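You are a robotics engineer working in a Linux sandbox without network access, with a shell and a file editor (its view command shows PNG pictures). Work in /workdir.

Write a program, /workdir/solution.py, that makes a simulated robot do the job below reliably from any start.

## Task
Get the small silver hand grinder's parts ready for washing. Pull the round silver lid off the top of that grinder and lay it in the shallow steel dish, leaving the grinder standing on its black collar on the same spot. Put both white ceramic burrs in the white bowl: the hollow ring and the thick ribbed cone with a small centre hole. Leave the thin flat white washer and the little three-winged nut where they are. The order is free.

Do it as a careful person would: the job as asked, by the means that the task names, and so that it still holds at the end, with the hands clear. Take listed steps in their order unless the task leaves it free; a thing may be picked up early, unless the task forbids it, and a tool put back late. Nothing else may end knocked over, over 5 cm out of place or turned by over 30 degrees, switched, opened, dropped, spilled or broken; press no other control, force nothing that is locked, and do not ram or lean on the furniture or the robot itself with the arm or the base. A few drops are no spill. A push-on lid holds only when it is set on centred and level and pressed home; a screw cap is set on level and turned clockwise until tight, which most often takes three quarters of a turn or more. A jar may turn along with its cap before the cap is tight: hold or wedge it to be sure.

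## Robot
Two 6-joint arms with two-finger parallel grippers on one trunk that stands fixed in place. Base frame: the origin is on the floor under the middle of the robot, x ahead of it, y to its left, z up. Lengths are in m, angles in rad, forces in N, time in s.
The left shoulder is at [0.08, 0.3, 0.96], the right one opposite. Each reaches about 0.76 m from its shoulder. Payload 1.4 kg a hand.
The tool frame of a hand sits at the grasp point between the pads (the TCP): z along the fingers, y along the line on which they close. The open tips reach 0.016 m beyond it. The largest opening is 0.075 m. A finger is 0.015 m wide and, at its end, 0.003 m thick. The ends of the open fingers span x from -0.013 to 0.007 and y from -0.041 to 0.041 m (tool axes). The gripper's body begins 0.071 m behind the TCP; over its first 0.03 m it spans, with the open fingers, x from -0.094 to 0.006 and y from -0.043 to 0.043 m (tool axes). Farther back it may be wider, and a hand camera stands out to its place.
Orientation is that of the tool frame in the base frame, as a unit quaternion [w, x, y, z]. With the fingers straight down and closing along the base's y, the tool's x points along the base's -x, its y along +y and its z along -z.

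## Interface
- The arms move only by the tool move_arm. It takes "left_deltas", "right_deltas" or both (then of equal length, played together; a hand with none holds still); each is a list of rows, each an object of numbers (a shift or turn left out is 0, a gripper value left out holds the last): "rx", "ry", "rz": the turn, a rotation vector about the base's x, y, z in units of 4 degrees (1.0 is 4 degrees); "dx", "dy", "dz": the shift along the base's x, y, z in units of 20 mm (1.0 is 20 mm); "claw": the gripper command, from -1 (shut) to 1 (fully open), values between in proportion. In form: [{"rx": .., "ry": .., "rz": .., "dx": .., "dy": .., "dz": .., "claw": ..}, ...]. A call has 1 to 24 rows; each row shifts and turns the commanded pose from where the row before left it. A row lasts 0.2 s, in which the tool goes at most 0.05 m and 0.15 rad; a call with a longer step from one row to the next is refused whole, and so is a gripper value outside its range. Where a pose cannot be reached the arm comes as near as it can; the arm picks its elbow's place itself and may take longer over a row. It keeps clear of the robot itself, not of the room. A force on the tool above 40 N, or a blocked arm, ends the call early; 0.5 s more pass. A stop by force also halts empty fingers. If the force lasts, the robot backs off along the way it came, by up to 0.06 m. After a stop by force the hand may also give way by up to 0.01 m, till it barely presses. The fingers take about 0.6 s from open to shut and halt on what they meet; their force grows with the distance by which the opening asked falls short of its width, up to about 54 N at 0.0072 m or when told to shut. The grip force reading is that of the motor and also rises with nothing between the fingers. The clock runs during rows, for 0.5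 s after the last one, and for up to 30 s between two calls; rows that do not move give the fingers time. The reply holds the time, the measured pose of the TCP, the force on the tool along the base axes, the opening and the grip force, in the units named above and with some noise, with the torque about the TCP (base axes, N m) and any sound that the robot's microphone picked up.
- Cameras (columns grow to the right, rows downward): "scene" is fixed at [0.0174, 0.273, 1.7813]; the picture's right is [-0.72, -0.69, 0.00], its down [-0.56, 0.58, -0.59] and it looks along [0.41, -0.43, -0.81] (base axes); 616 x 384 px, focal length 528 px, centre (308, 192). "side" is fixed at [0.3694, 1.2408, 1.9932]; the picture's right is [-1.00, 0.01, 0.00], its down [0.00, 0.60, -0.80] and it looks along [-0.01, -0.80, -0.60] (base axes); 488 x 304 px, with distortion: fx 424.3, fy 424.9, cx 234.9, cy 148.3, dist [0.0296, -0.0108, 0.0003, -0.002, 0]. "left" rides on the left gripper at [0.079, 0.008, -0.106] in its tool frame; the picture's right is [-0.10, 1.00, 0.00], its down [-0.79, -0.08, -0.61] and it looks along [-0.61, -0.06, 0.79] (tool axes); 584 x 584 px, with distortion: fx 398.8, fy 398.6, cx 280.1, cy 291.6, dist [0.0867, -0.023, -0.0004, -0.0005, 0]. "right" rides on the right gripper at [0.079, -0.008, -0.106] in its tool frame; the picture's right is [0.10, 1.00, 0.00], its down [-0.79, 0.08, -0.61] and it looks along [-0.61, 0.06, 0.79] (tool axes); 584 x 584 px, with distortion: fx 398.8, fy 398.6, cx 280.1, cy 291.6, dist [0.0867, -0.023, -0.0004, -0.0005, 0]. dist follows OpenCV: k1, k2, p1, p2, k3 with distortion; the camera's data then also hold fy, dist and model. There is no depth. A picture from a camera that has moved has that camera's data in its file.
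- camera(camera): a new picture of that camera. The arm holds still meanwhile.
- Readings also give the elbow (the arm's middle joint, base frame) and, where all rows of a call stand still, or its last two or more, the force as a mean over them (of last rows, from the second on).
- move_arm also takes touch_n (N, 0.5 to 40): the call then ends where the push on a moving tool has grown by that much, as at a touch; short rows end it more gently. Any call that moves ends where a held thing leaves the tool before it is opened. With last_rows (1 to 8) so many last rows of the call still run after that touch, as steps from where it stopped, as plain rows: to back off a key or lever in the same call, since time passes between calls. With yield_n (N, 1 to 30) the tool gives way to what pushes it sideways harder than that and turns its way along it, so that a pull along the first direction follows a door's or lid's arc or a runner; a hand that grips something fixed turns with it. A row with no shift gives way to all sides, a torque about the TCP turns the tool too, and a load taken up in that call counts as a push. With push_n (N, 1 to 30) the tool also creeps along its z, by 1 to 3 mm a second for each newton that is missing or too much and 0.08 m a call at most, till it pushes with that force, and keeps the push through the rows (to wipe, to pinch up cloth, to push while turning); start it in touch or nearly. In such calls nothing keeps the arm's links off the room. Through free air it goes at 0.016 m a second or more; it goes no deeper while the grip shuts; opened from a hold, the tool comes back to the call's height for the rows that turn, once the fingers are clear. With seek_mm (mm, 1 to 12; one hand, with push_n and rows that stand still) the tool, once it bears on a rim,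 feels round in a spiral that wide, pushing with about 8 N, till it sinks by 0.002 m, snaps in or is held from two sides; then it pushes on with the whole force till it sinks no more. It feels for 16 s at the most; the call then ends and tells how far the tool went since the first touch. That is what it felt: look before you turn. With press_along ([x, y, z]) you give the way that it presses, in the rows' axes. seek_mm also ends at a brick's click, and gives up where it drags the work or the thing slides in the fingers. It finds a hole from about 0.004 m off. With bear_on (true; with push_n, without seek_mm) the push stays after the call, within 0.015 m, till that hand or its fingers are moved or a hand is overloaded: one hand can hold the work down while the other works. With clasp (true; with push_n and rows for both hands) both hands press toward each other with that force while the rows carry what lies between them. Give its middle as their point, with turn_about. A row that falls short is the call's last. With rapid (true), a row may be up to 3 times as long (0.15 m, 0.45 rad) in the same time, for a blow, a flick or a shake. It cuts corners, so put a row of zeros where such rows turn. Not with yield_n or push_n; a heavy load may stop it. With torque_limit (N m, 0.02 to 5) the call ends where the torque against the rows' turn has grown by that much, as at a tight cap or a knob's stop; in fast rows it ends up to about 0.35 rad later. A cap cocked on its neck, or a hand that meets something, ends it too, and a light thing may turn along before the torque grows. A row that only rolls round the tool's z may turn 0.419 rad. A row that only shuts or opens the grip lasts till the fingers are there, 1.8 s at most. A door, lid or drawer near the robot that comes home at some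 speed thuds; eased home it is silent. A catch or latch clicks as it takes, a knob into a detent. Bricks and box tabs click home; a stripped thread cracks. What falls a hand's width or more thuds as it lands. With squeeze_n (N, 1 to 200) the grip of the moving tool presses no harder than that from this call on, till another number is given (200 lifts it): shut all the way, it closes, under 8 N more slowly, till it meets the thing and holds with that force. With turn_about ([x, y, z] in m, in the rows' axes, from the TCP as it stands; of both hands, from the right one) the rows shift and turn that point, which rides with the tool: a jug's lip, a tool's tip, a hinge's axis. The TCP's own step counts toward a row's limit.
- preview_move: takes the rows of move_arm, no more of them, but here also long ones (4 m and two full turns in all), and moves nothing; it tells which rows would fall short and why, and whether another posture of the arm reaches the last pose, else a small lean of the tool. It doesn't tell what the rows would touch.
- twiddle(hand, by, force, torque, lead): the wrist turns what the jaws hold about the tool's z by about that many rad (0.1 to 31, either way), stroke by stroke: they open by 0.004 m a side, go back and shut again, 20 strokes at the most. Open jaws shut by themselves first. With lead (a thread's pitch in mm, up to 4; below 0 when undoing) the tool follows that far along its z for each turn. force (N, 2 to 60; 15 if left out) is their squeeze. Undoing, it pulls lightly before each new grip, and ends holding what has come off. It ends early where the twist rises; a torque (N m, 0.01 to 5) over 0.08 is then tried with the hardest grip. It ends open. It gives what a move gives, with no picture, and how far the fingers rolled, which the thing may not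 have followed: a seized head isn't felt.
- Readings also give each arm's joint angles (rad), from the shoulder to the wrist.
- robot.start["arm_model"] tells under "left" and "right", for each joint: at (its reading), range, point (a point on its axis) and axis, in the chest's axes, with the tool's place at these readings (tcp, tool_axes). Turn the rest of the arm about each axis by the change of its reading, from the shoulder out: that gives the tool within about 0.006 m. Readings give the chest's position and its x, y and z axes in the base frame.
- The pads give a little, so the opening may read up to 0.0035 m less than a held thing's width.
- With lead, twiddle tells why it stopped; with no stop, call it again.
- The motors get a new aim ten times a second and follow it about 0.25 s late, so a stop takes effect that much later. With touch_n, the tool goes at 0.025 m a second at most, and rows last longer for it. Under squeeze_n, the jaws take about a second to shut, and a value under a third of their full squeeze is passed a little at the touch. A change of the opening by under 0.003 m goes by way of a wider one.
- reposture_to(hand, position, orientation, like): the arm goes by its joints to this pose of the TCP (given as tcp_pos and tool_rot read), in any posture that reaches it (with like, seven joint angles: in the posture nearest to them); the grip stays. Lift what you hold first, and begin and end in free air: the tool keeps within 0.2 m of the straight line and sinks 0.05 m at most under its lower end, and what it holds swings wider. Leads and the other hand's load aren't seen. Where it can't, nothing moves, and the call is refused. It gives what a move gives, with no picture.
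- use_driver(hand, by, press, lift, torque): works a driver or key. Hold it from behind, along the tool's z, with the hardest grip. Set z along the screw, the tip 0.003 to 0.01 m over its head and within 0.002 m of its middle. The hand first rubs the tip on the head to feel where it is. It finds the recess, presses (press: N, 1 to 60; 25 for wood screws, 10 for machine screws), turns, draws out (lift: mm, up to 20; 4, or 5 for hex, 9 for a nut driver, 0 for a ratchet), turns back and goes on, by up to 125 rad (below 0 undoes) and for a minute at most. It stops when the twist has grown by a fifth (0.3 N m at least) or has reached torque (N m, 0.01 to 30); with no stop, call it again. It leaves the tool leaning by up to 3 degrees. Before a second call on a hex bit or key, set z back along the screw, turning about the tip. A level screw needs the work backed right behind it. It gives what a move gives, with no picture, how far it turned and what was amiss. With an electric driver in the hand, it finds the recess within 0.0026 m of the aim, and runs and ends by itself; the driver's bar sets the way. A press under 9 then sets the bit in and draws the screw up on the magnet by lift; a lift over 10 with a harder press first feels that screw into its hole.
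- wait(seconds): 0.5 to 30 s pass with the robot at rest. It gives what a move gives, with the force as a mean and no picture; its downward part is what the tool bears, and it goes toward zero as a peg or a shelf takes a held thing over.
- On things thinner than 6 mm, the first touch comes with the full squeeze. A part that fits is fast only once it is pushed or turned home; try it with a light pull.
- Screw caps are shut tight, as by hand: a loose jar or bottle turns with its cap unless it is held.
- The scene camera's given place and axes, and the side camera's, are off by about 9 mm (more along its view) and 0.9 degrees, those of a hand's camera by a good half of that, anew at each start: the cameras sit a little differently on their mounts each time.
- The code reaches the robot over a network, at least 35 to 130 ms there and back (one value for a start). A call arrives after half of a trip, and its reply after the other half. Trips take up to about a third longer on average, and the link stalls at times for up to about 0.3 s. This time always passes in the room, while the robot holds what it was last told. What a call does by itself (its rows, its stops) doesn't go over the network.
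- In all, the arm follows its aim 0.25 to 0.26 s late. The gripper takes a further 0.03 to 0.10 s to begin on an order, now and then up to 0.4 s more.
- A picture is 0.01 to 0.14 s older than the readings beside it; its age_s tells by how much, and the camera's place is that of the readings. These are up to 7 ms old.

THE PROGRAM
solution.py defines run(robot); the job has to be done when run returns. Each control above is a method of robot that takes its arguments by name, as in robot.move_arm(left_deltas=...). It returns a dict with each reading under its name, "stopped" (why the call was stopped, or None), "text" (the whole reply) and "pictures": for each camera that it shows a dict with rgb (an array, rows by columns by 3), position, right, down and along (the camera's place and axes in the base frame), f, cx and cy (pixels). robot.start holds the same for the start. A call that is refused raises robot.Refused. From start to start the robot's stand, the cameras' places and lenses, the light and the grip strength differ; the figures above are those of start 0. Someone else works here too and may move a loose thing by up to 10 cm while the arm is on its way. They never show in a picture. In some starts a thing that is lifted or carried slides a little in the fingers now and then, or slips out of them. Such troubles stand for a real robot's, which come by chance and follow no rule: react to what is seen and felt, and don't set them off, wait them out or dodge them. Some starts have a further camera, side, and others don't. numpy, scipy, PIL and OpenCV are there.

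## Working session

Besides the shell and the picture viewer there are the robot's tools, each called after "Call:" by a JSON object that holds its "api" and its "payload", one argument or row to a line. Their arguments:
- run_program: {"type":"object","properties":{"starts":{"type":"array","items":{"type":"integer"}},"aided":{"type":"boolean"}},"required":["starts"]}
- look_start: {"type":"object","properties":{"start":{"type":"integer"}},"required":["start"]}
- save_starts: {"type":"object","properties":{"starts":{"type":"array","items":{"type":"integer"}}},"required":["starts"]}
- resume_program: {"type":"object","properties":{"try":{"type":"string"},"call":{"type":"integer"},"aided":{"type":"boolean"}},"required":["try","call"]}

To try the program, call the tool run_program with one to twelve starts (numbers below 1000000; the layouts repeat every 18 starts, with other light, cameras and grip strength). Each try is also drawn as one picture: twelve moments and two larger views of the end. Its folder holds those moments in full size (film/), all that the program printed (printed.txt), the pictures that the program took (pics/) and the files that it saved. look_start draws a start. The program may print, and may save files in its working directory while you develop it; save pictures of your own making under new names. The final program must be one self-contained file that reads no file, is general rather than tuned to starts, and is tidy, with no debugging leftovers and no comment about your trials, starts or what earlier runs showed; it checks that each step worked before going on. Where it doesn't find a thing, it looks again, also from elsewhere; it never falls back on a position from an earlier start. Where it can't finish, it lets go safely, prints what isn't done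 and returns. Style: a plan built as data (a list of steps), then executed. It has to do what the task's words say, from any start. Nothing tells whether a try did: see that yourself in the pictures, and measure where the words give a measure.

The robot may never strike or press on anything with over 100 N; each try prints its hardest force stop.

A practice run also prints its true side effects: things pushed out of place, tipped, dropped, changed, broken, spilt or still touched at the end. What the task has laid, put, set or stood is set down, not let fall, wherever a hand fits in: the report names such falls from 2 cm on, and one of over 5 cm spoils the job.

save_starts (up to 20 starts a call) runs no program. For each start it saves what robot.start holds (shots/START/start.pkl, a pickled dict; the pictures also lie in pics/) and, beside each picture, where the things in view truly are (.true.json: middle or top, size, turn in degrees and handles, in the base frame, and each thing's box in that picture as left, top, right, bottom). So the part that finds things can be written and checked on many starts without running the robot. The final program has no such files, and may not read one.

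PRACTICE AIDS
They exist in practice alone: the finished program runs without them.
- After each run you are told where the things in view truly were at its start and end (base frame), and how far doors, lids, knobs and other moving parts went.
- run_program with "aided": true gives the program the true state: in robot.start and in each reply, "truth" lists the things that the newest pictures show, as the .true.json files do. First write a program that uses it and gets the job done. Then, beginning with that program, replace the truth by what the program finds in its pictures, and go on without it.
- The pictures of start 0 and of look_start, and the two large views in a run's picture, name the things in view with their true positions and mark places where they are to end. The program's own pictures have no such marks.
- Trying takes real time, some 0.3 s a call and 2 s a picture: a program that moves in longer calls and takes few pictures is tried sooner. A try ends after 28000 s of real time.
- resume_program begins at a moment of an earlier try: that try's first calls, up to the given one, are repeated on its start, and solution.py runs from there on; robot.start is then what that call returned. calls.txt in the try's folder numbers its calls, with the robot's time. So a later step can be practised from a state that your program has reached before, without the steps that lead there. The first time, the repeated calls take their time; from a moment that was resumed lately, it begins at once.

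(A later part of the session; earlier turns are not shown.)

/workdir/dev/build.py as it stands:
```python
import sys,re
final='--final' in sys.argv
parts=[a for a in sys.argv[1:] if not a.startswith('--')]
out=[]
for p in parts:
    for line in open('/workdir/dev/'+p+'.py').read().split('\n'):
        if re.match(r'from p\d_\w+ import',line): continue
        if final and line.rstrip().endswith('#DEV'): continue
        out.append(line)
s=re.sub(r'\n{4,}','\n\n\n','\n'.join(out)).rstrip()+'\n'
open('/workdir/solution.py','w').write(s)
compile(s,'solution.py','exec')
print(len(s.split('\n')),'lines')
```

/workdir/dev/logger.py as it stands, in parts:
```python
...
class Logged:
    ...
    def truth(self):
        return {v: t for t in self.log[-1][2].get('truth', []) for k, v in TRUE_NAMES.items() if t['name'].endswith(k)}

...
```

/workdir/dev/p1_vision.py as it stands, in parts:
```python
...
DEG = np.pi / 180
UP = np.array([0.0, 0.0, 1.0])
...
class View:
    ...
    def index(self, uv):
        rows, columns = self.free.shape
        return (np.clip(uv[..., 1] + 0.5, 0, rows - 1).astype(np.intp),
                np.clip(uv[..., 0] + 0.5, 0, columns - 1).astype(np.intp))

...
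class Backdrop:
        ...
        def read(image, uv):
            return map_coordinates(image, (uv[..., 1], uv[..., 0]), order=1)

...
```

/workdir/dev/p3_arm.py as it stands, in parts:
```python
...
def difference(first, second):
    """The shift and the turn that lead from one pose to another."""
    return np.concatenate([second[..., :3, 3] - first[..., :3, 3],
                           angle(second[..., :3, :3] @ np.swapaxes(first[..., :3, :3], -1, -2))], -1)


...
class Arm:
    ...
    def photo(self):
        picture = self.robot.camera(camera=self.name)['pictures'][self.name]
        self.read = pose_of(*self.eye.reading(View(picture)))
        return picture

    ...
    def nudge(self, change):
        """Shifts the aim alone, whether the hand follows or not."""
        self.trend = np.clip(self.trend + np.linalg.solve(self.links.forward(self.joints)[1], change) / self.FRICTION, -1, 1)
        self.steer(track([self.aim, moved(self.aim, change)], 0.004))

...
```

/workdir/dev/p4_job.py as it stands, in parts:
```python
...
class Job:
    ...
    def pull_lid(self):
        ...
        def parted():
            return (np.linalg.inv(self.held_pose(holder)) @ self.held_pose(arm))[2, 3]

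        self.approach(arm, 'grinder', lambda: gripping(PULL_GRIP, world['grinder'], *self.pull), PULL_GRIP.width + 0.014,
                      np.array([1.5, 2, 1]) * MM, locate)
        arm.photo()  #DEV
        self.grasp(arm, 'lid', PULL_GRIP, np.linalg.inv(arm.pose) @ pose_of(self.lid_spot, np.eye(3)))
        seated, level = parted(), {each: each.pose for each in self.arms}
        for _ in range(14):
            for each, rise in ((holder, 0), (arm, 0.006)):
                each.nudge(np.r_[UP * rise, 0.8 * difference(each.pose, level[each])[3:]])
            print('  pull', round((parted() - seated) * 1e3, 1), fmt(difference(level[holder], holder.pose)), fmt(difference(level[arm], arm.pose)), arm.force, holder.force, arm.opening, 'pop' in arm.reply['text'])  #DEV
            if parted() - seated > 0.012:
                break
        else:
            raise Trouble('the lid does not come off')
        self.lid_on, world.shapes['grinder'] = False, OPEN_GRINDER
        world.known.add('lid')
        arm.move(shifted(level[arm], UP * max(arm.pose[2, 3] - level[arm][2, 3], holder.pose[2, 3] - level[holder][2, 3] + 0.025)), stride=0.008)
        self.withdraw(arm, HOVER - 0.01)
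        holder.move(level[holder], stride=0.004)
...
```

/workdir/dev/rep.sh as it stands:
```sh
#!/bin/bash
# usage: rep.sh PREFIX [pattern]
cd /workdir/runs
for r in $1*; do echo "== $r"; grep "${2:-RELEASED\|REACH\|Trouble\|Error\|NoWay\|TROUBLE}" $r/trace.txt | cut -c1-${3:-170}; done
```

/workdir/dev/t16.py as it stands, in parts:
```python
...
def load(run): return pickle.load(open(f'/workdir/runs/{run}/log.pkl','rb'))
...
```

```bash
cd /workdir/dev; cat p1_vision.py
```

```text
from collections import namedtuple
from itertools import combinations, product

import cv2
import numpy as np
from scipy.ndimage import map_coordinates
from scipy.sparse import coo_matrix
from scipy.sparse.csgraph import dijkstra
from scipy.spatial import ConvexHull, cKDTree
from scipy.spatial.transform import Rotation

MM = 1e-3
DEG = np.pi / 180
UP = np.array([0.0, 0.0, 1.0])
TABLE = 0.90            # nominal height; every picture measures the hand's own height above it
TABLE_MIDDLE, TABLE_REACH = np.array([0.56, 0.0]), np.array([0.28, 0.45])    # the part of the table that is searched
STRAY = 0.12            # how far a thing may have been moved unseen


def unit(vectors):
    return vectors / (np.linalg.norm(vectors, axis=-1, keepdims=True) + 1e-12)


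def cross(a, b):
    return np.stack([a[..., i] * b[..., j] - a[..., j] * b[..., i] for i, j in ((1, 2), (2, 0), (0, 1))], -1)


def turn(vectors):
    return Rotation.from_rotvec(np.array(vectors, float)).as_matrix()


def angle(matrices):
    return Rotation.from_matrix(matrices).as_rotvec()


def robust_fit(residuals, x, mean, sigma, rounds):
    """Gauss-Newton with Cauchy weights and a Gaussian prior; residuals() takes a batch of parameter rows.
    Gives the fit and the information that the data hold about it."""
    for _ in range(rounds):
        batch = residuals(x + 1e-6 * np.eye(len(x) + 1, len(x), -1))
        r, slopes = batch[0], (batch[1:] - batch[0]) / 1e-6
        weighted = slopes / (1 + r * r)
        info = weighted @ slopes.T
        x = x - np.linalg.solve(info + np.diag(sigma ** -2.0), weighted @ r + (x - mean) / sigma ** 2)
    return x, info


class Shape:
    """A round thing. All is given as (radius, height) in mm: its side profile, the circles that show from above,
    those that show on its side, a spot that is pale and a spot that is clearly darker than that one."""

    def __init__(self, profile, tops, bands, pale, dark=None, rough=0.0, wall=0, flanks=None):
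        self.profile, self.wall = np.array(profile) * MM, wall * MM
        section, line = np.ones((200, 200), np.uint8), np.rint([(0, 0), *profile]).astype(np.int32)
        if wall:
            for inset in range(wall + 1):
                cv2.polylines(section, [np.minimum(line + [-inset, inset], line.max(0))], False, 0)
        else:
            cv2.fillPoly(section, [np.r_[line, line[-1:] * [0, 1]]], 0)
        self.field = cv2.distanceTransform(section, cv2.DIST_L2, 5) * MM
        self.radius, self.height = self.profile.max(0)
        self.spots = np.array([pale, dark] if dark else [pale]) * MM
        r, z = self.profile.T

        def slope(height):
            return (np.interp(height + MM, z, r) - np.interp(height - MM, z, r)) / (2 * MM)

        parts = []
        for radius, height in np.reshape(tops, (-1, 2)) * MM:
            on_wall = radius > np.interp(height, z, r) - 1.5 * MM
            ways = np.linspace(0, 2 * np.pi, 28 if radius > 0.008 else 8, endpoint=False)
            parts.append([(radius, height, 0, way, 0, 1, on_wall, 0) for way in ways])
        for radius, height in np.reshape(bands, (-1, 2)) * MM:
            parts.append([(radius, height, slope(height), way, 0, 0, 1, rough * MM) for way in np.linspace(-1.15, 1.15, 10)])
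        heights = np.linspace(0.25, 0.85, int(np.clip(5 * self.height / self.radius, 4, 14))) * self.height
        for side, flank in product((-1, 1), [np.linspace(*span, 8) * MM for span in flanks] if flanks else [heights]):
            parts.append([(np.interp(h, z, r), h, slope(h), 0, side, 0, 1, rough * MM) for h in flank])
        self.samples = np.vstack(parts).astype(np.float32).T
        self.part = np.repeat(np.eye(len(parts), dtype=np.float32), [len(part) for part in parts], 0)

    def distance(self, points):
        """From the thing, for points counted from its foot."""
        rows, columns = (np.clip(v / MM + 0.5, 0, 199).astype(np.intp) for v in (points[..., 2], np.hypot(points[..., 0], points[..., 1])))
        return self.field[rows, columns]

    @staticmethod
    def frame(foot, axis):
        """The camera's height over the foot, its distance from the axis, and the level ways to and across it."""
        rise = -(foot * axis).sum(-1, keepdims=True)
        level = -foot - rise * axis
        away = np.linalg.norm(level, axis=-1, keepdims=True) + 1e-6
        return rise, away, level / away, cross(axis, level / away)

    def outline(self, foot, axis):
        """Edge points, their tangents and whether they show, for things at foot (camera axes)."""
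        r, z, slope, way, side, on_top, on_wall, _ = self.samples
        rise, away, ahead, across = self.frame(foot, axis)
        ahead, across, axis = ahead[..., None, :], across[..., None, :], axis[..., None, :]
        limit = (r + slope * (rise - z)) / away
        cos = np.where(side != 0, np.clip(limit, -1, 1), np.cos(way))
        sin = np.where(side != 0, side * np.sqrt(1 - cos * cos), np.sin(way))
        radial = cos[..., None] * ahead + sin[..., None] * across
        points = foot[..., None, :] + r[:, None] * radial + z[:, None] * axis
        tangents = np.where(side[:, None] != 0, axis + slope[:, None] * radial,
                            cos[..., None] * across - sin[..., None] * ahead)
        from_above = (on_top > 0) & (rise - z > np.where(on_wall > 0, 0, 0.2) * away)
        shows = np.where(side != 0, np.abs(limit) < 0.95, from_above | ((on_wall > 0) & (cos > limit + 0.05)))
        return points, tangents, shows

    def solid(self, foot, axis):
        """Points all over the thing's side."""
        ahead, across = self.frame(foot, axis)[2:]
        ways = np.linspace(0, 2 * np.pi, 24, endpoint=False)[:, None]
        return np.vstack([foot + r * (np.cos(ways) * ahead + np.sin(ways) * across) + z * axis for r, z in self.profile])

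    def merit(self, hits, shows, in_sight):
        """Geometric mean over the outline's parts, so that every part has to be there."""
        count = shows @ self.part
        hidden = 0.25 * (shows & ~in_sight)
        found = (hits * (shows & in_sight) + 0.35 * hidden) @ self.part / (((shows & in_sight) + hidden) @ self.part + 1e-6)
        weight = np.sqrt(count)
        return np.exp((weight * np.log(found + 0.2)).sum(-1) / (weight.sum(-1) + 1e-6)) - 0.2


SHAPES = {
    'bowl': Shape([(22, 0), (30, 7), (36, 14.6), (39.5, 21.6), (43.3, 35.7), (46, 49.7), (48.1, 58.3)],
                  [(48.1, 58.1)], [], (0, 57), wall=3),
    'grinder': Shape([(17, 0), (23.3, 20), (23.3, 106.3)], [(23.2, 106), (5.4, 105.8)],
                     [(23.3, 23), (23.3, 98.7)], (14, 106.3), (21, 15), 0.3),
    'dish': Shape([(37, 0), (50, 22.4)], [(50, 22.3)], [(37.5, 1.5)], (0, 20), wall=1),
    'cup': Shape([(23.3, 0), (23.3, 52)], [(23.3, 52)], [(23, 0.6)], (0, 52)),
    'ring': Shape([(19, 0), (19, 14.5)], [(19, 14.4), (14.6, 14.6)], [(18.9, -0.3)], (16.8, 14.5), (0, 14.5)),
    'cone': Shape([(8, 0), (10.5, 7.5), (14, 14.5), (14, 16)], [(14.1, 15.5), (3, 14.9)], [], (8, 15.5), (10, 7), 1.0),
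    'washer': Shape([(11.5, 0), (11.5, 3)], [(11.5, 2.7), (3.1, 2.8)], [(11.3, 0)], (8, 3)),
    'lid': Shape([(20, 0), (20, 5.6), (23.5, 5.7), (23.5, 13.4)], [(23.2, 13), (5.4, 12.8)], [(23.5, 5.7)], (14, 13.4)),
}
HELD_GRINDER = Shape([(20, 0), (21.7, 6), (21.7, 22.4), (23.3, 22.5), (23.3, 98.3)], [],
                     [(21.7, 7), (23.3, 23), (23.3, 85.6), (23.3, 87.9), (23.3, 98.3)], (23, 35), (21, 15), flanks=[(10, 20), (26, 42)])
OPEN_GRINDER = Shape([(17, 0), (23.3, 20), (23.3, 98.5)], [(22.5, 98.5)], [(23.3, 23), (23.3, 86.8)], (23, 70), (12, 98.5), 0.5)


class View:
    """One picture: its lens, its edges and the part that the fingers hide."""

    def __init__(self, picture):
        self.rgb = picture['rgb']
        self.focal = np.array([picture['f'], picture.get('fy', picture['f'])], np.float32)
        self.centre = np.array([picture['cx'], picture['cy']], np.float32) - 0.5
        self.dist = [float(k) for k in picture.get('dist', (0, 0, 0, 0, 0))]
        self.place = np.array(picture['position'], float)
        self.axes = Rotation.from_matrix(np.c_[picture['right'], picture['down'], picture['along']]).as_matrix()
        image = cv2.GaussianBlur(self.rgb.astype(np.float32), (0, 0), 0.8)
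        self.light = image.mean(2)
        warmth = image[..., 0] - image[..., 2]
        self.wood = warmth > 0.3 * self.light + 3
        self.pale = ((warmth < 0.5 * self.light + 5) & (self.light > 30)).astype(np.uint8)
        level = (cv2.GaussianBlur(self.light, (0, 0), 5) + 25)[..., None]
        gx, gy = (cv2.Sobel(np.dstack([self.light, warmth]), -1, *d, scale=1 / 8) / level for d in ((1, 0), (0, 1)))
        self.tensor = np.stack([(gx * gx).sum(2), (gx * gy).sum(2), (gy * gy).sum(2)])
        self.free = np.pad(np.ones(np.subtract(self.light.shape, 6), np.uint8), 3)
        self.spreads = {}

    def pixels(self, points):
        k1, k2, p1, p2 = self.dist[:4]
        depth = np.maximum(points[..., 2], 0.005)
        x, y = points[..., 0] / depth, points[..., 1] / depth
        r2 = np.minimum(x * x + y * y, 2)
        gain = 1 + k1 * r2 + k2 * r2 * r2 + 2 * (p1 * y + p2 * x)
        return np.stack([x * gain + p2 * r2, y * gain + p1 * r2], -1) * self.focal + self.centre

    def index(self, uv):
        rows, columns = self.free.shape
        return (np.clip(uv[..., 1] + 0.5, 0, rows - 1).astype(np.intp),
                np.clip(uv[..., 0] + 0.5, 0, columns - 1).astype(np.intp))

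    def hide(self, points, margin=3):
        hull = cv2.convexHull(np.clip(self.pixels(points), -9999, 9999).astype(np.int32))
        cv2.fillConvexPoly(self.free, hull, 0)
        cv2.polylines(self.free, [hull], True, 0, 2 * margin)

    @staticmethod
    def contrast(tensor, nx, ny):
        """How much stronger the picture changes along a normal than across it."""
        along = tensor[0] * nx * nx + 2 * tensor[1] * nx * ny + tensor[2] * ny * ny
        return np.sqrt(np.maximum(along, 0)) - np.sqrt(np.maximum(tensor[0] + tensor[2] - along, 0))

    def rough_edges(self, points, tangents, slack):
        """Edge strength, 0 to 1, within slack pixels of each model edge, and whether that place is in sight."""
        if 0 not in self.spreads:
            self.spreads[0] = [(np.clip(self.contrast(self.tensor, float(np.cos(a)), float(np.sin(a))) / 0.04, 0, 1)
                                * 255).astype(np.uint8) for a in np.arange(8) * np.pi / 8]
        if -slack not in self.spreads:
            disc = cv2.getStructuringElement(cv2.MORPH_ELLIPSE, (2 * slack + 1,) * 2)
            self.spreads[-slack] = np.stack([cv2.blur(cv2.dilate(m, disc), (slack | 1,) * 2) for m in self.spreads[0]])
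        normals = cross(points, tangents)
        way = np.rint(np.arctan2(normals[..., 1], normals[..., 0]) * (8 / np.pi)).astype(np.intp) % 8
        at = self.index(self.pixels(points))
        return self.spreads[-slack][(way, *at)] / np.float32(255), self.free[at] > 0

    def snap(self, points, tangents, reach):
        """The nearest clear edge along each model edge's normal: its pixel, the normal and its clearness."""
        uv, normals = self.pixels(points), unit(cross(points, tangents)[:, :2])
        steps = np.arange(-np.max(reach), np.max(reach) + 0.01, 0.5)
        line = uv[:, None] + steps[:, None] * normals[:, None]
        tensor = [map_coordinates(t, (line[..., 1], line[..., 0]), order=1) for t in self.tensor]
        edge = self.contrast(tensor, normals[:, :1], normals[:, 1:])
        peak = (edge[:, 1:-1] >= edge[:, :-2]) & (edge[:, 1:-1] > edge[:, 2:])
        merit = peak * np.minimum(edge[:, 1:-1], 0.12) * np.exp(-(steps[1:-1] / np.reshape(reach, (-1, 1))) ** 2)
        best, each = merit.argmax(1) + 1, np.arange(len(uv))
        before, top, after = (edge[each, best + k] for k in (-1, 0, 1))
        found = merit.max(1) > 0.004
        offset = found * (steps[best] + 0.25 * (before - after) / np.minimum(before - 2 * top + after, -1e-9))
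        return uv + offset[:, None] * normals, normals, found * np.clip(top / 0.03, 0, 1)


class Sighting:
    """A shape fitted to a view: where its foot is and how its axis points, in the camera's axes."""

    def __init__(self, view, shape, foot, up):
        self.view, self.shape, self.up = view, shape, up
        self.tilts = np.linalg.svd(up[None])[2][1:]
        x = np.r_[foot + up * shape.height / 2, 0, 0]
        mean, sigma = x.copy(), np.array([0.03, 0.03, 0.03, 4 * DEG, 4 * DEG])
        scale = view.focal[0] / np.linalg.norm(x[:3])
        self.size, rough = scale * shape.radius, scale * shape.samples[-1]

        def misses(x):
            return ((view.pixels(shape.outline(*self.pose(x))[0]) - uv) * normals).sum(-1)

        for reach in 2 + self.size * np.array([0.16, 0.08, 0.03, 0.01]):
            points, tangents, self.shows = shape.outline(*self.pose(x))
            self.at = view.index(view.pixels(points))
            uv, normals, clear = view.snap(points, tangents, reach + rough)
            weight = self.in_sight() * clear / (0.3 * reach + rough)
            x, info = robust_fit(lambda x: misses(x) * weight, x, mean, sigma, 2)
        self.x, (self.foot, self.axis) = x, self.pose(x)
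        distance = np.linalg.norm(x[:3])
        sight = np.r_[x[:3], 0, 0] * (0.008 + 0.4 / self.size)
        self.cov = (3 * np.linalg.inv(info + np.diag((4 * sigma) ** -2.0)) + np.outer(sight, sight)
                    + np.diag(np.array([0.003 * distance] * 3 + [DEG] * 2) ** 2))
        self.hits = clear * np.exp(-(misses(x) / (0.8 + 0.012 * self.size + 1.5 * rough)) ** 2)
        spots = self.foot + shape.spots @ [shape.frame(self.foot, self.axis)[2], self.axis]
        self.spots = view.index(view.pixels(spots))

    def match(self, model):
        """Refines the fit by laying the shading across each edge on that of a like sighting.
        What one fit gets wrong, the other then gets wrong alike."""
        def shading(fit, half):
            points, tangents, _ = fit.shape.outline(fit.foot, fit.axis)
            uv, normals = fit.view.pixels(points), unit(cross(points, tangents)[:, :2])
            line = uv[:, None] + np.arange(-half, half + 0.01, 0.25)[:, None] * normals[:, None]
            return uv, normals, np.diff(map_coordinates(np.log(fit.view.light + 10), (line[..., 1], line[..., 0]), order=2))

        wanted = shading(model, 6)[2]
        for reach in (8, 2):
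            uv, normals, seen = shading(self, 6 + reach)
            likeness = (unit(np.lib.stride_tricks.sliding_window_view(seen, wanted.shape[1], 1)) * unit(wanted)[:, None]).sum(-1)
            uv += (likeness.argmax(1)[:, None] * 0.25 - reach) * normals
            weight = np.clip(5 * likeness.max(1) - 3.5, 0, 1) * np.clip(np.abs(wanted).max(1) / 0.02, 0, 1) / (0.2 * reach)
            self.x = robust_fit(lambda x: ((self.view.pixels(self.shape.outline(*self.pose(x))[0]) - uv) * normals).sum(-1) * weight,
                                self.x, self.x, np.repeat([0.005, 4 * DEG], [3, 2]), 4)[0]
            self.foot, self.axis = self.pose(self.x)
        self.agree = (np.mean(weight > 1), )  #DEV
        return self

    def pose(self, x):
        axis = unit(self.up + x[..., 3:] @ self.tilts)
        return x[..., :3] - axis * self.shape.height / 2, axis

    def miss(self, foot, axis):
        return np.r_[foot + axis * self.shape.height / 2, self.tilts @ axis / (self.up @ axis)] - self.x

    def in_sight(self):
        return self.shows & (self.view.free[self.at] > 0)

    def score(self):
        """0 to 1: how well the edges and the shading that are still in sight bear the fit out."""
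        view, in_sight = self.view, self.in_sight()
        free, light = view.free[self.spots], view.light[self.spots]
        unshaded = len(light) > 1 and free.all() and light[1] > 0.8 * light[0]
        share = min(in_sight.sum() / (0.55 * self.shows.sum() + 1), 1)
        return share * self.shape.merit(self.hits, self.shows, in_sight) * (0.6 if unshaded else 1)


def search(view, shape, up, allowed, count):
    """The best fits of a shape among the places (feet, camera axes) that allowed() accepts."""
    size = max(shape.radius, shape.height / 3.5)
    maybe = np.pad(view.pale | (1 - view.free), 60, constant_values=1)
    feet, scores = [], []
    for distance in np.geomspace(0.08, 1.0, 34):
        stride = max(int(view.focal[0] * size / distance / 5 + 0.5), 2)
        spots = np.argwhere(cv2.dilate(maybe, np.ones((stride,) * 2))[::stride, ::stride])[:, ::-1] * stride - 60
        spots = distance * unit(np.c_[(spots - view.centre) / view.focal, np.ones(len(spots))])
        tried = spots - shape.spots[0, 0] * shape.frame(spots, up)[2] - shape.spots[0, 1] * up
        tried = tried[allowed(tried)].astype(np.float32)
        for part in np.array_split(tried, len(tried) // 1000 + 1) if len(tried) else ():
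            points, tangents, shows = shape.outline(part, up.astype(np.float32))
            edge, free = view.rough_edges(points, tangents, int(2 ** np.clip(np.rint(np.log2(0.6 * stride)), 0, 4)))
            feet.append(part)
            scores.append(shape.merit(edge, shows, free))
    if not feet:
        return []
    feet, scores = np.vstack(feet).astype(float), np.concatenate(scores)
    ways, distances = unit(feet), np.linalg.norm(feet, axis=1)
    fits = []
    while len(fits) < count and scores.max() > 0.36:
        best = scores.argmax()
        fits.append(Sighting(view, shape, feet[best], up))
        scores[(np.linalg.norm(ways - ways[best], axis=1) * distances < 0.3 * size)
               & (np.abs(np.log(distances / distances[best])) < 0.12)] = 0
    return sorted(fits, key=lambda fit: -fit.score())


class Backdrop:
    """The table and the room in a view, by which the camera's true move since then can be told."""

    def __init__(self, view, foot, up):
        self.view = view
        usable = cv2.erode(view.free, np.ones((21, 21)))
        rows, columns = 3 * np.argwhere(usable[::3, ::3]).T
        rays = np.c_[(np.c_[columns, rows] - view.centre) / view.focal, np.ones(len(rows))]
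        nearness = rays @ up / (foot @ up)
        self.points = (rays / np.maximum(nearness, 0.5)[:, None])[view.wood[rows, columns] | (nearness < 0)]

    def locate(self, view, guess):
        """The camera's shift and turn, in the axes that it had."""
        def read(image, uv):
            return map_coordinates(image, (uv[..., 1], uv[..., 0]), order=1)

        def misses(x):
            return (read(now, view.pixels((points - x[..., None, :3]) @ turn(x[..., 3:]))) - wanted) / 0.015

        x, uv = guess, self.view.pixels(self.points)
        for blur in (7, 4, 2, 1.2):
            then, now = (cv2.GaussianBlur(image, (0, 0), blur) - cv2.GaussianBlur(image, (0, 0), 3 * blur)
                         for image in (np.log(self.view.light + 10), np.log(view.light + 10)))
            grain = read(np.hypot(*np.gradient(then)), uv)
            points, wanted = self.points[grain > np.median(grain)], read(then, uv[grain > np.median(grain)])
            x = robust_fit(misses, x, guess, np.repeat([0.0005, 0.1 * DEG], 3), 5)[0]
        return x if np.all(np.abs(x - guess) < np.repeat([0.008, 2 * DEG], 3)) else guess
```

```bash
cd /workdir/dev; cat p2_world.py; ./rep.sh 018_start3 "pull\b" 200; ./rep.sh 017 "pull\b" 200
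```

```text
from p1_vision import *  #DEV


# One finger in the tool frame, with y counted outward from its pad: the corners of its hull and the edges that show.
FINGER = np.array([(7, 0, 16), (-7, 0, 12), (-45, 0, -32), (-60, 0, -64), (7, 0, -64),
                   (7, 3, 16), (7, 8, -14), (7, 22, -47), (7, 26, -64)]) * MM
FINGER_EDGES = (((5.2, 0.6, 15.4), (-7, -0.1, 10.8), 4), ((-7, -0.1, 10.8), (-41.4, 1.9, -27.2), 14),
                ((6.9, 2.5, 16), (7.2, 7.6, -14), 8), ((7.2, 7.6, -14), (7.3, 21.3, -46.7), 10))
WIDEST = 0.075
GRIPPER = np.array([(x, y, z) for x in (-94, 7) for y in (-45, 45) for z in (-66, -90)]) * MM


def both_fingers(points, opening):
    return [(points + [0, opening / 2, 0]) * [1, side, 1] for side in (1, -1)]


class Eye:
    """A hand's camera and how it sits on that hand."""

    def __init__(self, name, picture, place, axes):
        self.name, view = name, View(picture)
        self.told = self.mount = axes.T @ (view.place - place), axes.T @ view.axes

    def reading(self, view):
        axes = view.axes @ self.told[1].T
        return view.place - axes @ self.told[0], axes

    def pose(self, view, error):
        """Where the camera truly is, given the error (a shift and a turn) of the hand's reading."""
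        place, axes = self.reading(view)
        axes = turn(error[3:]) @ axes
        return place + error[:3] + axes @ self.mount[0], axes @ self.mount[1]

    def from_tool(self, points):
        return (points - self.mount[0]) @ self.mount[1]

    def calibrate(self, views, openings):
        """Finds the true mount from the outline of the fingers. Gives the share of that outline that fits."""
        ends = [(np.array(a) * MM, np.array(b) * MM, np.linspace(0.15, 0.85, n)) for a, b, n in FINGER_EDGES]
        samples = [np.vstack([a + np.outer(u + lead, b - a) for a, b, u in ends]) for lead in (0, 0.1)]
        models = [[np.vstack(both_fingers(s, opening)) for s in samples] for opening in openings]

        def seen(points, x):
            return (points - self.told[0] - x[..., None, :3]) @ self.told[1] @ Rotation.from_rotvec(x[..., 3:]).as_matrix()

        def edges(x):
            return [(seen(a, x), seen(b, x) - seen(a, x)) for a, b in models]

        def misses(x):
            return np.concatenate([((view.pixels(seen(points, x)) - uv) * normals).sum(-1) for view, (points, _), (uv, normals, _)
                                   in zip(views, models, snapped)], -1)

        steps = np.arange(-15, 16, 1.5) * MM
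        grid = np.stack(np.meshgrid(steps, steps, steps, 0, 0, 0), -1).reshape(-1, 6)
        x = grid[sum(view.rough_edges(*edge, 2)[0].mean(1) for view, edge in zip(views, edges(grid))).argmax()]
        for reach in (8, 6, 4, 3, 2, 2):
            snapped = [view.snap(*edge, reach) for view, edge in zip(views, edges(x))]
            clear = np.concatenate([snap[2] for snap in snapped])
            x = robust_fit(lambda x: misses(x) * clear / (0.2 * reach), x, 0, np.repeat([0.005, 0.008], 3), 2)[0]
        self.mount = self.told[0] + x[:3], self.told[1] @ turn(x[3:])
        return np.mean((clear > 0.3) & (np.abs(misses(x)) < 1))


class World:
    """A Kalman filter over the errors of the cameras' readings and the places of the things (of their feet)."""

    def __init__(self, eyes):
        sizes = [(eye.name, 6) for eye in eyes] + [(name, 3) for name in SHAPES]
        ends = np.cumsum([size for _, size in sizes])
        self.slots = {name: np.arange(end - size, end) for (name, size), end in zip(sizes, ends)}
        self.x, self.cov = np.zeros(ends[-1]), np.zeros((ends[-1],) * 2)
        self.shapes, self.known = dict(SHAPES), set()
        for eye in eyes:
            self.loosen(eye.name, np.diag(np.repeat([0.008, 3 * DEG], 3)))
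        for name in SHAPES:
            self.forget(name)

    def __getitem__(self, name):
        return self.x[self.slots[name]]

    def loosen(self, name, ways):
        self.cov[np.ix_(*[self.slots[name]] * 2)] += ways.T @ ways

    def put(self, name, place, sigma):
        slot = self.slots[name]
        self.x[slot], self.cov[slot], self.cov[:, slot] = place, 0, 0
        self.loosen(name, np.diag(sigma))

    def forget(self, name):
        self.known.discard(name)
        self.put(name, (*TABLE_MIDDLE, TABLE), (0.3, 0.3, MM))

    def wood(self, eye, view):
        """Spots that a picture shows to be on the table. Its front is wood too, so they are taken under its top."""
        x, y = np.meshgrid(*[np.arange(mid - far - 0.1, mid + far, 0.005) for mid, far in zip(TABLE_MIDDLE, TABLE_REACH)])
        place, axes = eye.pose(view, self[eye.name])
        at = view.index(view.pixels((np.stack([x, y, 0 * x + TABLE - 0.045], -1) - place) @ axes))
        patches = cv2.morphologyEx(view.wood[at] * view.free[at], cv2.MORPH_OPEN, np.ones((5, 5)))
        parts, stats = cv2.connectedComponentsWithStats(patches)[1:3]
        return np.stack([x, y], -1)[(parts > 0) & (stats[parts, cv2.CC_STAT_AREA] > 300)]

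    def gate(self, eye, view, name, stray):
        """A test of whether feet (camera axes) are places that the thing may have, if it strayed that far."""
        slot = np.r_[self.slots[eye.name], self.slots[name]]
        place, axes = eye.pose(view, self[eye.name])
        pivot, cov = eye.reading(view)[0], self.cov[np.ix_(slot, slot)]

        def allowed(feet):
            feet = place + feet @ axes.T
            keep = (np.abs(feet[:, 2] - self[name][2]) < 0.09) & (np.abs(feet[:, :2] - TABLE_MIDDLE) < TABLE_REACH).all(1)
            slopes = np.zeros((keep.sum(), 3, 9))
            slopes[..., :3], slopes[..., 6:] = np.eye(3), -np.eye(3)
            slopes[..., 3:6] = cross((feet[keep] - pivot)[:, None], np.eye(3)).transpose(0, 2, 1) * -1
            sigma = np.sqrt(((slopes @ cov) * slopes).sum(-1))
            slack = 2.5 * sigma + 0.045 * np.linalg.norm(feet[keep] - place, axis=1, keepdims=True) + [stray, stray, 0]
            keep[keep] = (np.abs(feet[keep] - self[name]) < slack).all(1)
            return keep
        return allowed

    def merge(self, eye, name, sighting, stray, doubt=1):
        """The state with a sighting taken in, and how surprising that is (chi squared)."""
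        slot = np.r_[self.slots[eye.name], self.slots[name]]
        cov = self.cov.copy()
        cov[slot[6:8], slot[6:8]] += (stray / 2) ** 2

        def miss(z):
            place, axes = eye.pose(sighting.view, z[:6])
            return sighting.miss((z[6:] - place) @ axes, axes[2])

        x = self.x
        for _ in range(3):
            slopes = np.zeros((5, len(x)))
            slopes[:, slot] = np.array([miss(x[slot] + step) - miss(x[slot]) for step in 1e-6 * np.eye(9)]).T / 1e-6
            gap = slopes @ (x - self.x) - miss(x[slot])
            weight = np.linalg.inv(slopes @ cov @ slopes.T + doubt * sighting.cov)
            gain = cov @ slopes.T @ weight
            x = self.x + gain @ gap
        cov = cov - gain @ slopes @ cov
        return x, (cov + cov.T) / 2, gap @ weight @ gap

    def study(self, eye, view, wanted=(), skip=()):
        """Takes in a picture. Known things are looked for where they were; those that are wanted,
        or that should be in plain sight, also farther off. Gives the sightings by name."""
        place, axes = eye.pose(view, self[eye.name])
        up, options, seen = axes[2], [], {}
        for name, shape in self.shapes.items():
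            if name in skip:
                continue
            fits, in_sight = [], 0
            if name in self.known:
                foot = (self[name] - place) @ axes
                in_sight = view.free[view.index(view.pixels(shape.solid(foot, up)))].mean()
                fits = [Sighting(view, shape, foot, up)] if in_sight > 0.2 else []
                fits += search(view, shape, up, self.gate(eye, view, name, 0), 3)
                options += [(name, fit, stray) for fit in fits for stray in (0, STRAY)]
            best = max([fit.score() for fit in fits], default=0)
            if best < (0.65 if name in wanted else 0.45 if in_sight > 0.5 else 0):
                fits = search(view, shape, up, self.gate(eye, view, name, STRAY), 5)
                options += [(name, fit, STRAY) for fit in fits]
        while options:
            surprises = [self.merge(eye, *option)[2] for option in options]
            merits = [fit.score() - 0.012 * surprise - (0.12 + 0.5 * max(0.7 - fit.score(), 0) if stray else 0)
                      for (_, fit, stray), surprise in zip(options, surprises)]
            best = int(np.argmax(merits))
            if merits[best] < 0.3:
                break
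            name, fit, stray = options[best]
            fit.note = (fit.score(), surprises[best], stray)  #DEV
            doubt = max((0.7 / fit.score()) ** 2, 1) * max(surprises[best] / 3, 1)
            self.x, self.cov, _ = self.merge(eye, name, fit, STRAY if name == 'washer' else stray, doubt)
            self.known.add(name)
            seen[name] = fit
            view.hide(fit.shape.solid(fit.foot, fit.axis))
            options = [option for option in options if option[0] != name]
        return seen
== 018_start3
 60   pull plan 55 [ 0.511 -0.098  0.9  ] yaws -75 -95 [80. 55.] reach 0.03 slack [56. 37.] 37 room [24. 30.] 24 inland 0.158 5
 63   pull plan 56 [ 0.481 -0.108  0.9  ] yaws -75 -100 [80. 55.] reach 0.035 slack [54. 32.] 32 room [25. 28.] 24 inland 0.127 6
 85 STEP pull the lid off T159
 96   pull 0.2 [-0.4 -0.3  0.3 -0.   0.   0.1] [-0.5 -0.1  0.5 -0.   0.2  0. ] [-4.3 -1.3 -3.4] [-4.3  1.5 -2. ] 0.0468 False
 98   pull 0.3 [-2.2 -1.5  2.4 -0.7  0.8 -0.3] [-1.5 -1.7  2.9 -0.7  1.1 -0.2] [-4.7 -0.3 -3.7] [-5.3  2.4 -1.8] 0.0468 True
100   pull 0.2 [-2.3 -2.4  3.2 -0.9  0.5 -0.4] [-0.9 -3.2  3.7 -1.   0.9 -0.2] [-8.2  1.6 -6.8] [-1.4 -0.2  0.4] 0.0468 False
102   pull 0.9 [-2.  -2.4  3.5 -0.4  0.2 -0.3] [-0.8 -3.4  4.6 -1.   0.7 -0.2] [-0.8 -1.1 -3.7] [-0.7  1.3 -0.2] 0.0465 False
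104   pull 1.5 [-1.8 -2.4  3.6 -0.4  0.  -0.3] [-0.4 -3.7  5.3 -1.   0.6 -0.3] [ 2.3  0.9 -3.3] [ 3.4 -0.6  0.3] 0.0465 False
106   pull 1.9 [-2.  -2.4  5.2 -0.4 -0.3  0.1] [-1.  -3.6  7.2 -0.9  0.6 -0. ] [-2.4 -0.7 -6.1] [-0.3  1.6 -0.7] 0.0468 False
108   pull 1.7 [-2.1 -1.6 10.3  0.2 -0.5  0.1] [-1.  -3.1 12.  -0.3  0.3 -0. ] [ 0.4 -0.4 -4.6] [-3.8  2.9 -0.7] 0.0468 False
110   pull 2.8 [-1.6 -4.  15.3 -0.9 -0.8 -0.3] [-1.  -5.  18.2 -0.4  0.2 -0.3] [-1.8  0.1 -7.6] [-3.2  1.9  1.3] 0.0468 False
112   pull 3.5 [-1.5 -3.6 17.8 -0.6 -0.6 -0.2] [-0.9 -5.2 21.4 -0.4  0.1 -0.3] [-1.3 -0.9 -7.5] [-2.3  2.7 -0.2] 0.0465 False
114   pull 3.6 [-1.4 -4.8 24.2 -0.9 -0.7 -0.2] [-0.9 -5.8 28.  -0.6  0.  -0.6] [-3.8 -0.6 -8. ] [-2.3  1.9  1.4] 0.0465 False
116   pull 4.4 [-1.7 -7.2 28.1 -1.3 -0.7 -1. ] [-1.6 -8.3 32.8 -1.   0.8 -0.7] [-5.7  0.5 -9.1] [0.6 0.5 3.4] 0.0468 False
118   pull 5.0 [-1.3 -8.  30.9 -0.9 -0.8 -0.6] [-1.4 -9.2 36.1 -0.9  0.5 -0.6] [-6.6  0.4 -9.8] [-0.6  1.1  3.5] 0.0468 False
120   pull 5.6 [-0.6 -8.7 39.7 -0.4 -0.8 -0.1] [ -0.7 -10.3  45.3  -0.5  -0.   -0.5] [-3.7 -0.3 -8.6] [1.1 1.1 5.4] 0.0465 False
122   pull 10.2 [ 0.2 -9.3 40.1 -0.4 -0.8  0.1] [  0.3 -10.2  50.3  -0.   -0.1  -0.4] [-5.7  0.1 -9.6] [0.6 0.6 6.7] 0.0465 False
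== 017_start0
 66   pull plan 55 [ 0.486 -0.092  0.9  ] yaws -75 -95 [80. 55.] reach 0.029 slack [58. 40.] 40 room [25. 25.] 23 inland 0.13 5
 69   pull plan 61 [ 0.478 -0.079  0.9  ] yaws -75 -95 [85. 55.] reach 0.025 slack [52. 40.] 39 room [24. 17.] 17 inland 0.128 6
 92 STEP pull the lid off T168
103   pull 2.4 [ 0.1 -7.2 11.3 -3.1 -0.3 -1.7] [-5.1  0.3 -8.1] [-0.3 -0.1  0. ] 0.0465 True
104   pull 3.8 [ 0.4 -8.8 16.3 -3.9 -1.  -2.2] [-6.6 -0.1 -8.9] [-0.5 -0.5  1.3] 0.0462 False
105   pull 5.2 [  1.8 -10.2  22.   -4.5  -1.9  -2.3] [-6.   0.2 -9.5] [ 0.2 -0.4  2.1] 0.0462 False
106   pull 9.4 [  4.1 -11.4  26.9  -5.1  -3.5  -2.6] [-5.6  0.4 -8.2] [ 0.2 -0.3  2.9] 0.0459 False
107   pull 52.6 [ 1.4 -4.7 17.1 -2.3 -1.8 -1. ] [-8.7  0.1 -6.1] [-0.4  0.6  1.5] 0.0459 False
== 017_start2
 54   pull plan 78 [ 0.407 -0.089  0.9  ] yaws -10 -85 [85. 55.] reach 0.032 slack [52. 58.] 51 room [22. 22.] 22 inland 0.042 24
 57   pull plan 78 [ 0.407 -0.09   0.9  ] yaws -10 -85 [85. 55.] reach 0.032 slack [52. 58.] 51 room [22. 22.] 22 inland 0.042 24
 88 STEP pull the lid off T170
 98   pull 1.6 [ 0.1 -4.7 14.6 -2.5 -0.2 -0.4] [-2.4  0.1 -7.3] [ 1.9 -1.7  0.5] 0.0465 False
 99   pull 2.3 [ 0.1 -6.6 20.8 -3.4 -0.9 -0.9] [-4.  -0.4 -7.3] [ 0.3 -1.3  1.3] 0.0465 True
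100   pull 3.7 [ 0.6 -8.  26.6 -4.2 -1.8 -1.6] [-4.8 -1.1 -7.8] [-0.5 -0.4  1.4] 0.0465 False
101   pull 4.6 [ 2.1 -9.2 32.7 -5.  -2.8 -1.8] [-4.  -0.4 -9.3] [-0.6 -0.3  2.9] 0.0465 False
102   pull 5.4 [  3.5 -10.9  38.6  -5.8  -3.8  -2.1] [-4.5 -0.4 -9. ] [-0.7 -0.2  2.2] 0.0462 False
103   pull 7.6 [  5.8 -12.4  44.9  -6.8  -5.9  -2.7] [-2.6 -0.3 -8.9] [-2.8  0.5  2.9] 0.0459 False
104   pull 9.8 [  6.4 -14.2  51.3  -7.6  -7.2  -3.3] [ -2.7   0.9 -10.2] [-0.9  0.4  2. ] 0.0459 False
105   pull 12.2 [  8.  -15.4  55.8  -8.2  -8.   -3.5] [ -3.5   0.7 -11. ] [-0.7 -1.2  3.8] 0.0459 False
106   pull 79.6 [-0.3 -4.1 20.1 -2.4 -2.3 -1.4] [ 0.8  0.2 -2.5] [-0.2 -0.7  0.5] 0.0459 False
== 017_start4
 61   pull plan 99 [ 0.458 -0.088  0.9  ] yaws -10 -85 [85. 55.] reach 0.022 slack [29. 52.] 29 room [22. 21.] 21 inland 0.043 23
 64   pull plan 156 [ 0.458 -0.088  0.9  ] yaws -10 -85 [85. 55.] reach 0.022 slack [15. 51.] 15 room [22. 21.] 19 inland 0.043 23
101 STEP pull the lid off T183
114   pull 2.1 [ 0.6 -6.5  9.8 -2.5 -0.3 -0.9] [-3.7 -0.2 -6.6] [-1.1  0.4 -0.2] 0.0462 False
115   pull 2.9 [ 1.3 -7.7 13.5 -3.1 -0.8 -1.1] [-4.2 -1.8 -8.9] [-0.5  0.   1.6] 0.0462 False
116   pull 4.2 [ 2.1 -9.3 20.3 -3.9 -1.8 -1.6] [-5.3 -0.6 -8.1] [-0.8  0.6  2.4] 0.0462 True
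117   pull 5.3 [  3.6 -10.5  26.1  -4.6  -2.6  -1.8] [-5.6 -0.8 -9.5] [-1.1  1.   2.6] 0.0462 False
118   pull 7.4 [  5.2 -11.7  31.8  -5.2  -4.2  -2.3] [ -6.7  -2.  -11. ] [-1.7  0.6  1.4] 0.0459 False
119   pull 8.9 [  7.4 -13.7  37.9  -6.2  -5.9  -2.8] [-3.8 -0.7 -9.8] [-2.2  1.1  2.9] 0.0459 False
120   pull 10.8 [  8.5 -15.   44.   -6.8  -7.   -3.2] [ -4.8  -0.3 -10.8] [-2.4  0.7  4.2] 0.0459 False
121   pull 76.1 [ 3.8 -4.5 12.2 -1.7 -2.2 -0.5] [ 2.2  0.4 -1. ] [-0.4  0.   1.4] 0.0459 False
```

```bash
cd /workdir/dev; python3 - <<'E'
s=open('p4_job.py').read()
old=s[s.index("        for _ in range(14):\n            for each, rise"):s.index("            print('  pull', round")]
new='''        for count in range(25):
            for each, rise, twist in ((holder, 0, 0), (arm, 0.006, 4 * DEG * (-1) ** count)):
                each.nudge(np.r_[UP * rise, 0.8 * difference(each.pose, level[each])[3:] + UP * twist])
'''
s=s.replace(old,new)
open('p4_job.py','w').write(s)
E
python3 build.py p1_vision p2_world p3_arm p4_job logger; echo "018_start3 85" > resume.txt; ls /workdir/runs | tail -5
```

```text
1315 lines
017_start4
018_start0
018_start1
018_start3
018_start5
```

Call:
{"api": "resume_program", "payload": {
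  "try": "018_start3",
  "call": 85,
  "aided": true
}}

```text
start 3: the program ran to its end; ended at 276 s after 74 calls; force stops 0; side effects: none; picture: runs/019_start3/film.png
truly, at the start (base frame, m): small coffee grinder middle [0.53, -0.07, 0.961], turned 90.0 degrees; small grinder cone burr middle [0.54, 0.05, 0.908], turned 90.0 degrees; white cupping bowl middle [0.43, 0.03, 0.929], turned 90.0 degrees; small grinder ring burr middle [0.5, 0.13, 0.907], turned 90.0 degrees; dark roast jar lid middle [0.4, -0.64, 0.996], turned 90.0 degrees; dark roast jar middle [0.4, -0.64, 0.947], turned 90.0 degrees; small grinder catch cup middle [0.415, -0.296, 0.926], turned 90.0 degrees; plunger middle [0.449, 0.605, 1.023], turned 110.0 degrees; coffee press middle [0.44, 0.63, 0.986], turned 110.0 degrees; light roast jar lid middle [0.44, -0.75, 0.996], turned 90.0 degrees; light roast jar middle [0.44, -0.75, 0.947], turned 90.0 degrees; steel parts dish middle [0.46, -0.19, 0.912], turned 90.0 degrees; small grinder lid middle [0.53, -0.07, 1.0], turned 90.0 degrees
truly, at the end (base frame, m): small coffee grinder middle [0.529, -0.069, 0.961], turned 89.0 degrees; small grinder cone burr middle [0.428, 0.031, 0.915], turned 74.0 degrees; white cupping bowl middle [0.43, 0.03, 0.929], turned 90.0 degrees; small grinder ring burr middle [0.427, 0.031, 0.914], turned 75.0 degrees; small grinder catch cup middle [0.415, -0.296, 0.926], turned 90.0 degrees; small grinder lid middle [0.46, -0.192, 0.913], turned -1.0 degrees; steel parts dish middle [0.46, -0.19, 0.912], turned 90.0 degrees; plunger middle [0.449, 0.605, 1.023], turned 110.0 degrees; coffee press middle [0.44, 0.63, 0.986], turned 110.0 degrees; dark roast jar lid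 middle [0.4, -0.64, 0.996], turned 90.0 degrees; small grinder crank knob middle [0.748, -0.169, 0.923], turned to -0.0 degrees (shut 0.0, open 360.0); dark roast jar middle [0.4, -0.64, 0.947], turned 90.0 degrees
truly, parts that move: small grinder crank knob turns from 0 (shut) to 360 (open) degrees: -0 at the start, -0 to -0 on the way, -0 at the end; small grinder shaft turns from 0 (shut) to 360 (open) degrees: 0.1 at the start, 0.1 to 0.1 on the way, 0.1 at the end; tall grinder crank knob turns from 0 (shut) to 360 (open) degrees: 0 at the start, 0 to 0 on the way, 0 at the end
```

```bash
cd /workdir/dev; ./rep.sh 019_start3 "pull\b\|RELEASED\|REACH\|Trouble" 200
```

```text
== 019_start3
 85 STEP pull the lid off T160
 96   pull -0.1 [-0.5  0.1 -0.2  0.2  0.7  0.4] [ 1.2 -1.7 -0.2 -1.2  1.   2.4] [-5.5  0.9 -1.7] [-5.   2.3 -3. ] 0.0465 False
 98   pull 0.8 [-0.4 -0.1  0.1 -0.2 -0.5 -0.5] [-1.   0.9  0.9  0.5 -0.2 -0.5] [ 7.6 -2.7  2.1] [ 0.5  0.3 -0.5] 0.0465 False
100   pull 0.4 [-0.5 -2.1  3.2 -1.   0.4 -0.1] [ 0.8 -3.1  3.9 -1.1  1.   0.9] [-5.2  0.8 -5. ] [ 3.4 -0.4  1. ] 0.0465 False
102   pull 1.6 [-1.3 -2.4  4.1 -0.8 -0.7 -0.9] [-1.6 -1.2  5.8  0.   0.1 -1.4] [ 5.6 -2.1 -0.4] [-0.4  0.6 -0.5] 0.0465 False
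104   pull 1.1 [-1.9 -5.1  6.5 -0.9  0.4 -0.2] [-0.7 -5.4  7.9 -2.   1.4  0.8] [-5.5  0.5 -5.1] [ 3.8 -2.2  1.1] 0.0465 False
106   pull 2.4 [-0.8 -4.8  6.  -0.6 -1.  -0.5] [-0.6 -4.2  8.5 -0.2 -0.  -1.9] [ 5.4 -0.3 -1.6] [ 2.7 -0.1 -0.6] 0.0465 False
108   pull 2.3 [-0.4 -6.1 16.4 -0.4 -0.7  0.3] [-0.1 -6.9 18.8 -1.2  0.1  1.3] [-4.2  1.6 -4.9] [-3.7  2.1 -1.1] 0.0465 False
110   pull 2.9 [-0.7 -5.1 17.8 -0.2 -0.6 -0.3] [-1.1 -4.5 20.6  0.6  0.2 -1.3] [ 5.3 -2.3 -0.2] [1.6 0.6 2. ] 0.0465 False
112   pull 2.9 [-1.2 -7.  21.5 -0.6  0.  -0. ] [-0.5 -7.6 24.6 -1.4  1.1  1.3] [-3.8  0.6 -7. ] [-4.6  0.6  1.1] 0.0465 False
114   pull 3.9 [-1.5 -6.7 24.6 -0.4 -0.6 -0.7] [-2.1 -5.1 28.5  0.7  0.1 -1.7] [ 4.7 -1.5 -2.1] [-7.1  2.8  0.1] 0.0465 False
116   pull 8.7 [ 0.  -8.5 25.3 -0.4 -0.1  0.1] [-0.3 -8.  34.2 -1.6  0.5  1.7] [ 4.   0.7 -3.1] [-4.5  1.3  0.9] 0.0463 False
118   pull 9.7 [ 0.1 -8.7 26.  -0.7 -0.7 -0.4] [-0.7 -7.  35.7  0.2 -0.  -1.6] [ 6.1 -1.4 -1.3] [-4.1  1.8  1. ] 0.0465 False
120   pull 9.8 [  0.2 -10.5  31.2  -0.8  -0.4   0.1] [  0.1 -10.1  41.2  -1.2   0.4   1.3] [-6.6  1.4 -9.6] [-0.4  0.2  4.3] 0.0463 False
122   pull 11.2 [-0.4 -9.4 33.9 -0.2 -0.8 -0.4] [-1.  -7.2 45.   0.5  0.5 -1.9] [ 6.2 -1.8 -2.7] [-2.   0.4  3.3] 0.0465 False
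124   pull 60.4 [-0.9 -4.9 17.7  2.7  1.7  1.5] [ 0.2 -2.2 77.8  2.7 -3.8  4.3] [-4.  -0.1 -5.1] [ 0.9 -0.5  1.4] 0.046 True
154   RELEASED 0 [-1.7  1.8  0.   0.5 -0.3  0.5] jump [ 1.8 -0.6  0.5 -0.1 -0.2 -0.1]
```

```bash
cd /workdir/dev; python3 - <<'E'
import pickle
for r,a,b in (('018_start3',95,124),('019_start3',95,126),('018_start0',90,124),('018_start1',128,160),('018_start5',100,135)):
    L=pickle.load(open(f'/workdir/runs/{r}/log.pkl','rb'))
    for i in range(a,min(b,len(L))):
        t=L[i][2].get('text','')
        ls=[l for l in t.split('\n') if 'pop' in l or 'sound' in l or 'hear' in l]
        if ls: print(r,i,L[i][0],list(L[i][1])[:1],ls)
E
python3 - <<'E'
s=open('/workdir/dev/p4_job.py').read()
s=s.replace("""            if parted() - seated > 0.012:""","""            arm.photo(); T = LOG.truth(); print('      true', T.get('lid', {}).get('centre'), T.get('lid', {}).get('tilt'), T.get('grinder', {}).get('centre'), T.get('grinder', {}).get('tilt'))  #DEV
            if parted() - seated > 0.02:""")
s=s.replace("4 * DEG * (-1) ** count","0 * DEG * (-1) ** count")
open('/workdir/dev/p4_job.py','w').write(s)
E
python3 build.py p1_vision p2_world p3_arm p4_job logger
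```

```text
018_start3 98 move_arm ['right_deltas'] ['heard: pop']
019_start3 124 move_arm ['right_deltas'] ['heard: pop']
018_start5 116 move_arm ['right_deltas'] ['heard: pop']
1316 lines
```

Call:
{"api": "resume_program", "payload": {
  "try": "018_start3",
  "call": 85,
  "aided": true
}}

```text
start 3: the program ran to its end; ended at 214 s after 59 calls; force stops 0; side effects: grinder is still touched; picture: runs/020_start3/film.png
truly, at the start (base frame, m): small coffee grinder middle [0.53, -0.07, 0.961], turned 90.0 degrees; small grinder cone burr middle [0.54, 0.05, 0.908], turned 90.0 degrees; white cupping bowl middle [0.43, 0.03, 0.929], turned 90.0 degrees; small grinder ring burr middle [0.5, 0.13, 0.907], turned 90.0 degrees; dark roast jar lid middle [0.4, -0.64, 0.996], turned 90.0 degrees; dark roast jar middle [0.4, -0.64, 0.947], turned 90.0 degrees; small grinder catch cup middle [0.415, -0.296, 0.926], turned 90.0 degrees; plunger middle [0.449, 0.605, 1.023], turned 110.0 degrees; coffee press middle [0.44, 0.63, 0.986], turned 110.0 degrees; light roast jar lid middle [0.44, -0.75, 0.996], turned 90.0 degrees; light roast jar middle [0.44, -0.75, 0.947], turned 90.0 degrees; steel parts dish middle [0.46, -0.19, 0.912], turned 90.0 degrees; small grinder lid middle [0.53, -0.07, 1.0], turned 90.0 degrees
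truly, at the end (base frame, m): small coffee grinder middle [0.48, -0.115, 0.969], turned 66.0 degrees; small grinder cone burr middle [0.428, 0.031, 0.915], turned 74.0 degrees; white cupping bowl middle [0.43, 0.03, 0.929], turned 90.0 degrees; small grinder shaft middle [0.479, -0.113, 0.954], turned to 0.1 degrees (shut 0.0, open 360.0); small grinder lid middle [0.483, -0.119, 1.01], turned 68.0 degrees; steel parts dish middle [0.46, -0.19, 0.912], turned 90.0 degrees; small grinder catch cup middle [0.415, -0.296, 0.926], turned 90.0 degrees; small grinder click washer middle [0.675, 0.008, 0.902], turned 105.0 degrees; small grinder adjustment nut middle [0.705, -0.012, 0.903], turned 130.0 degrees; small grinder crank knob middle [0.748, -0.169, 0.923], turned to -0.0 degrees (shut 0.0, open 360.0); small grinder crank handle middle [0.767, -0.121, 0.902], turned -112.0 degrees; glass succulent planter middle [0.9, -0.05, 0.942], turned 90.0 degrees
truly, parts that move: small grinder shaft turns from 0 (shut) to 360 (open) degrees: 0.1 at the start, 0.1 to 0.1 on the way, 0.1 at the end; small grinder crank knob turns from 0 (shut) to 360 (open) degrees: -0 at the start, -0 to -0 on the way, -0 at the end; tall grinder crank knob turns from 0 (shut) to 360 (open) degrees: 0 at the start, 0 to 0 on the way, 0 at the end
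^^^^^^^^^^^^^^^^^^^^^^^^^^^
  File "solution.py", line 658, in send
    raise Trouble(f'the {self.name} arm was stopped ({self.reply["stopped"]})')
<run_path>.Trouble: the right arm was stopped (stopped in row 3 (right hand): the held thing left the tool; the commanded pose is now the measured one)
```

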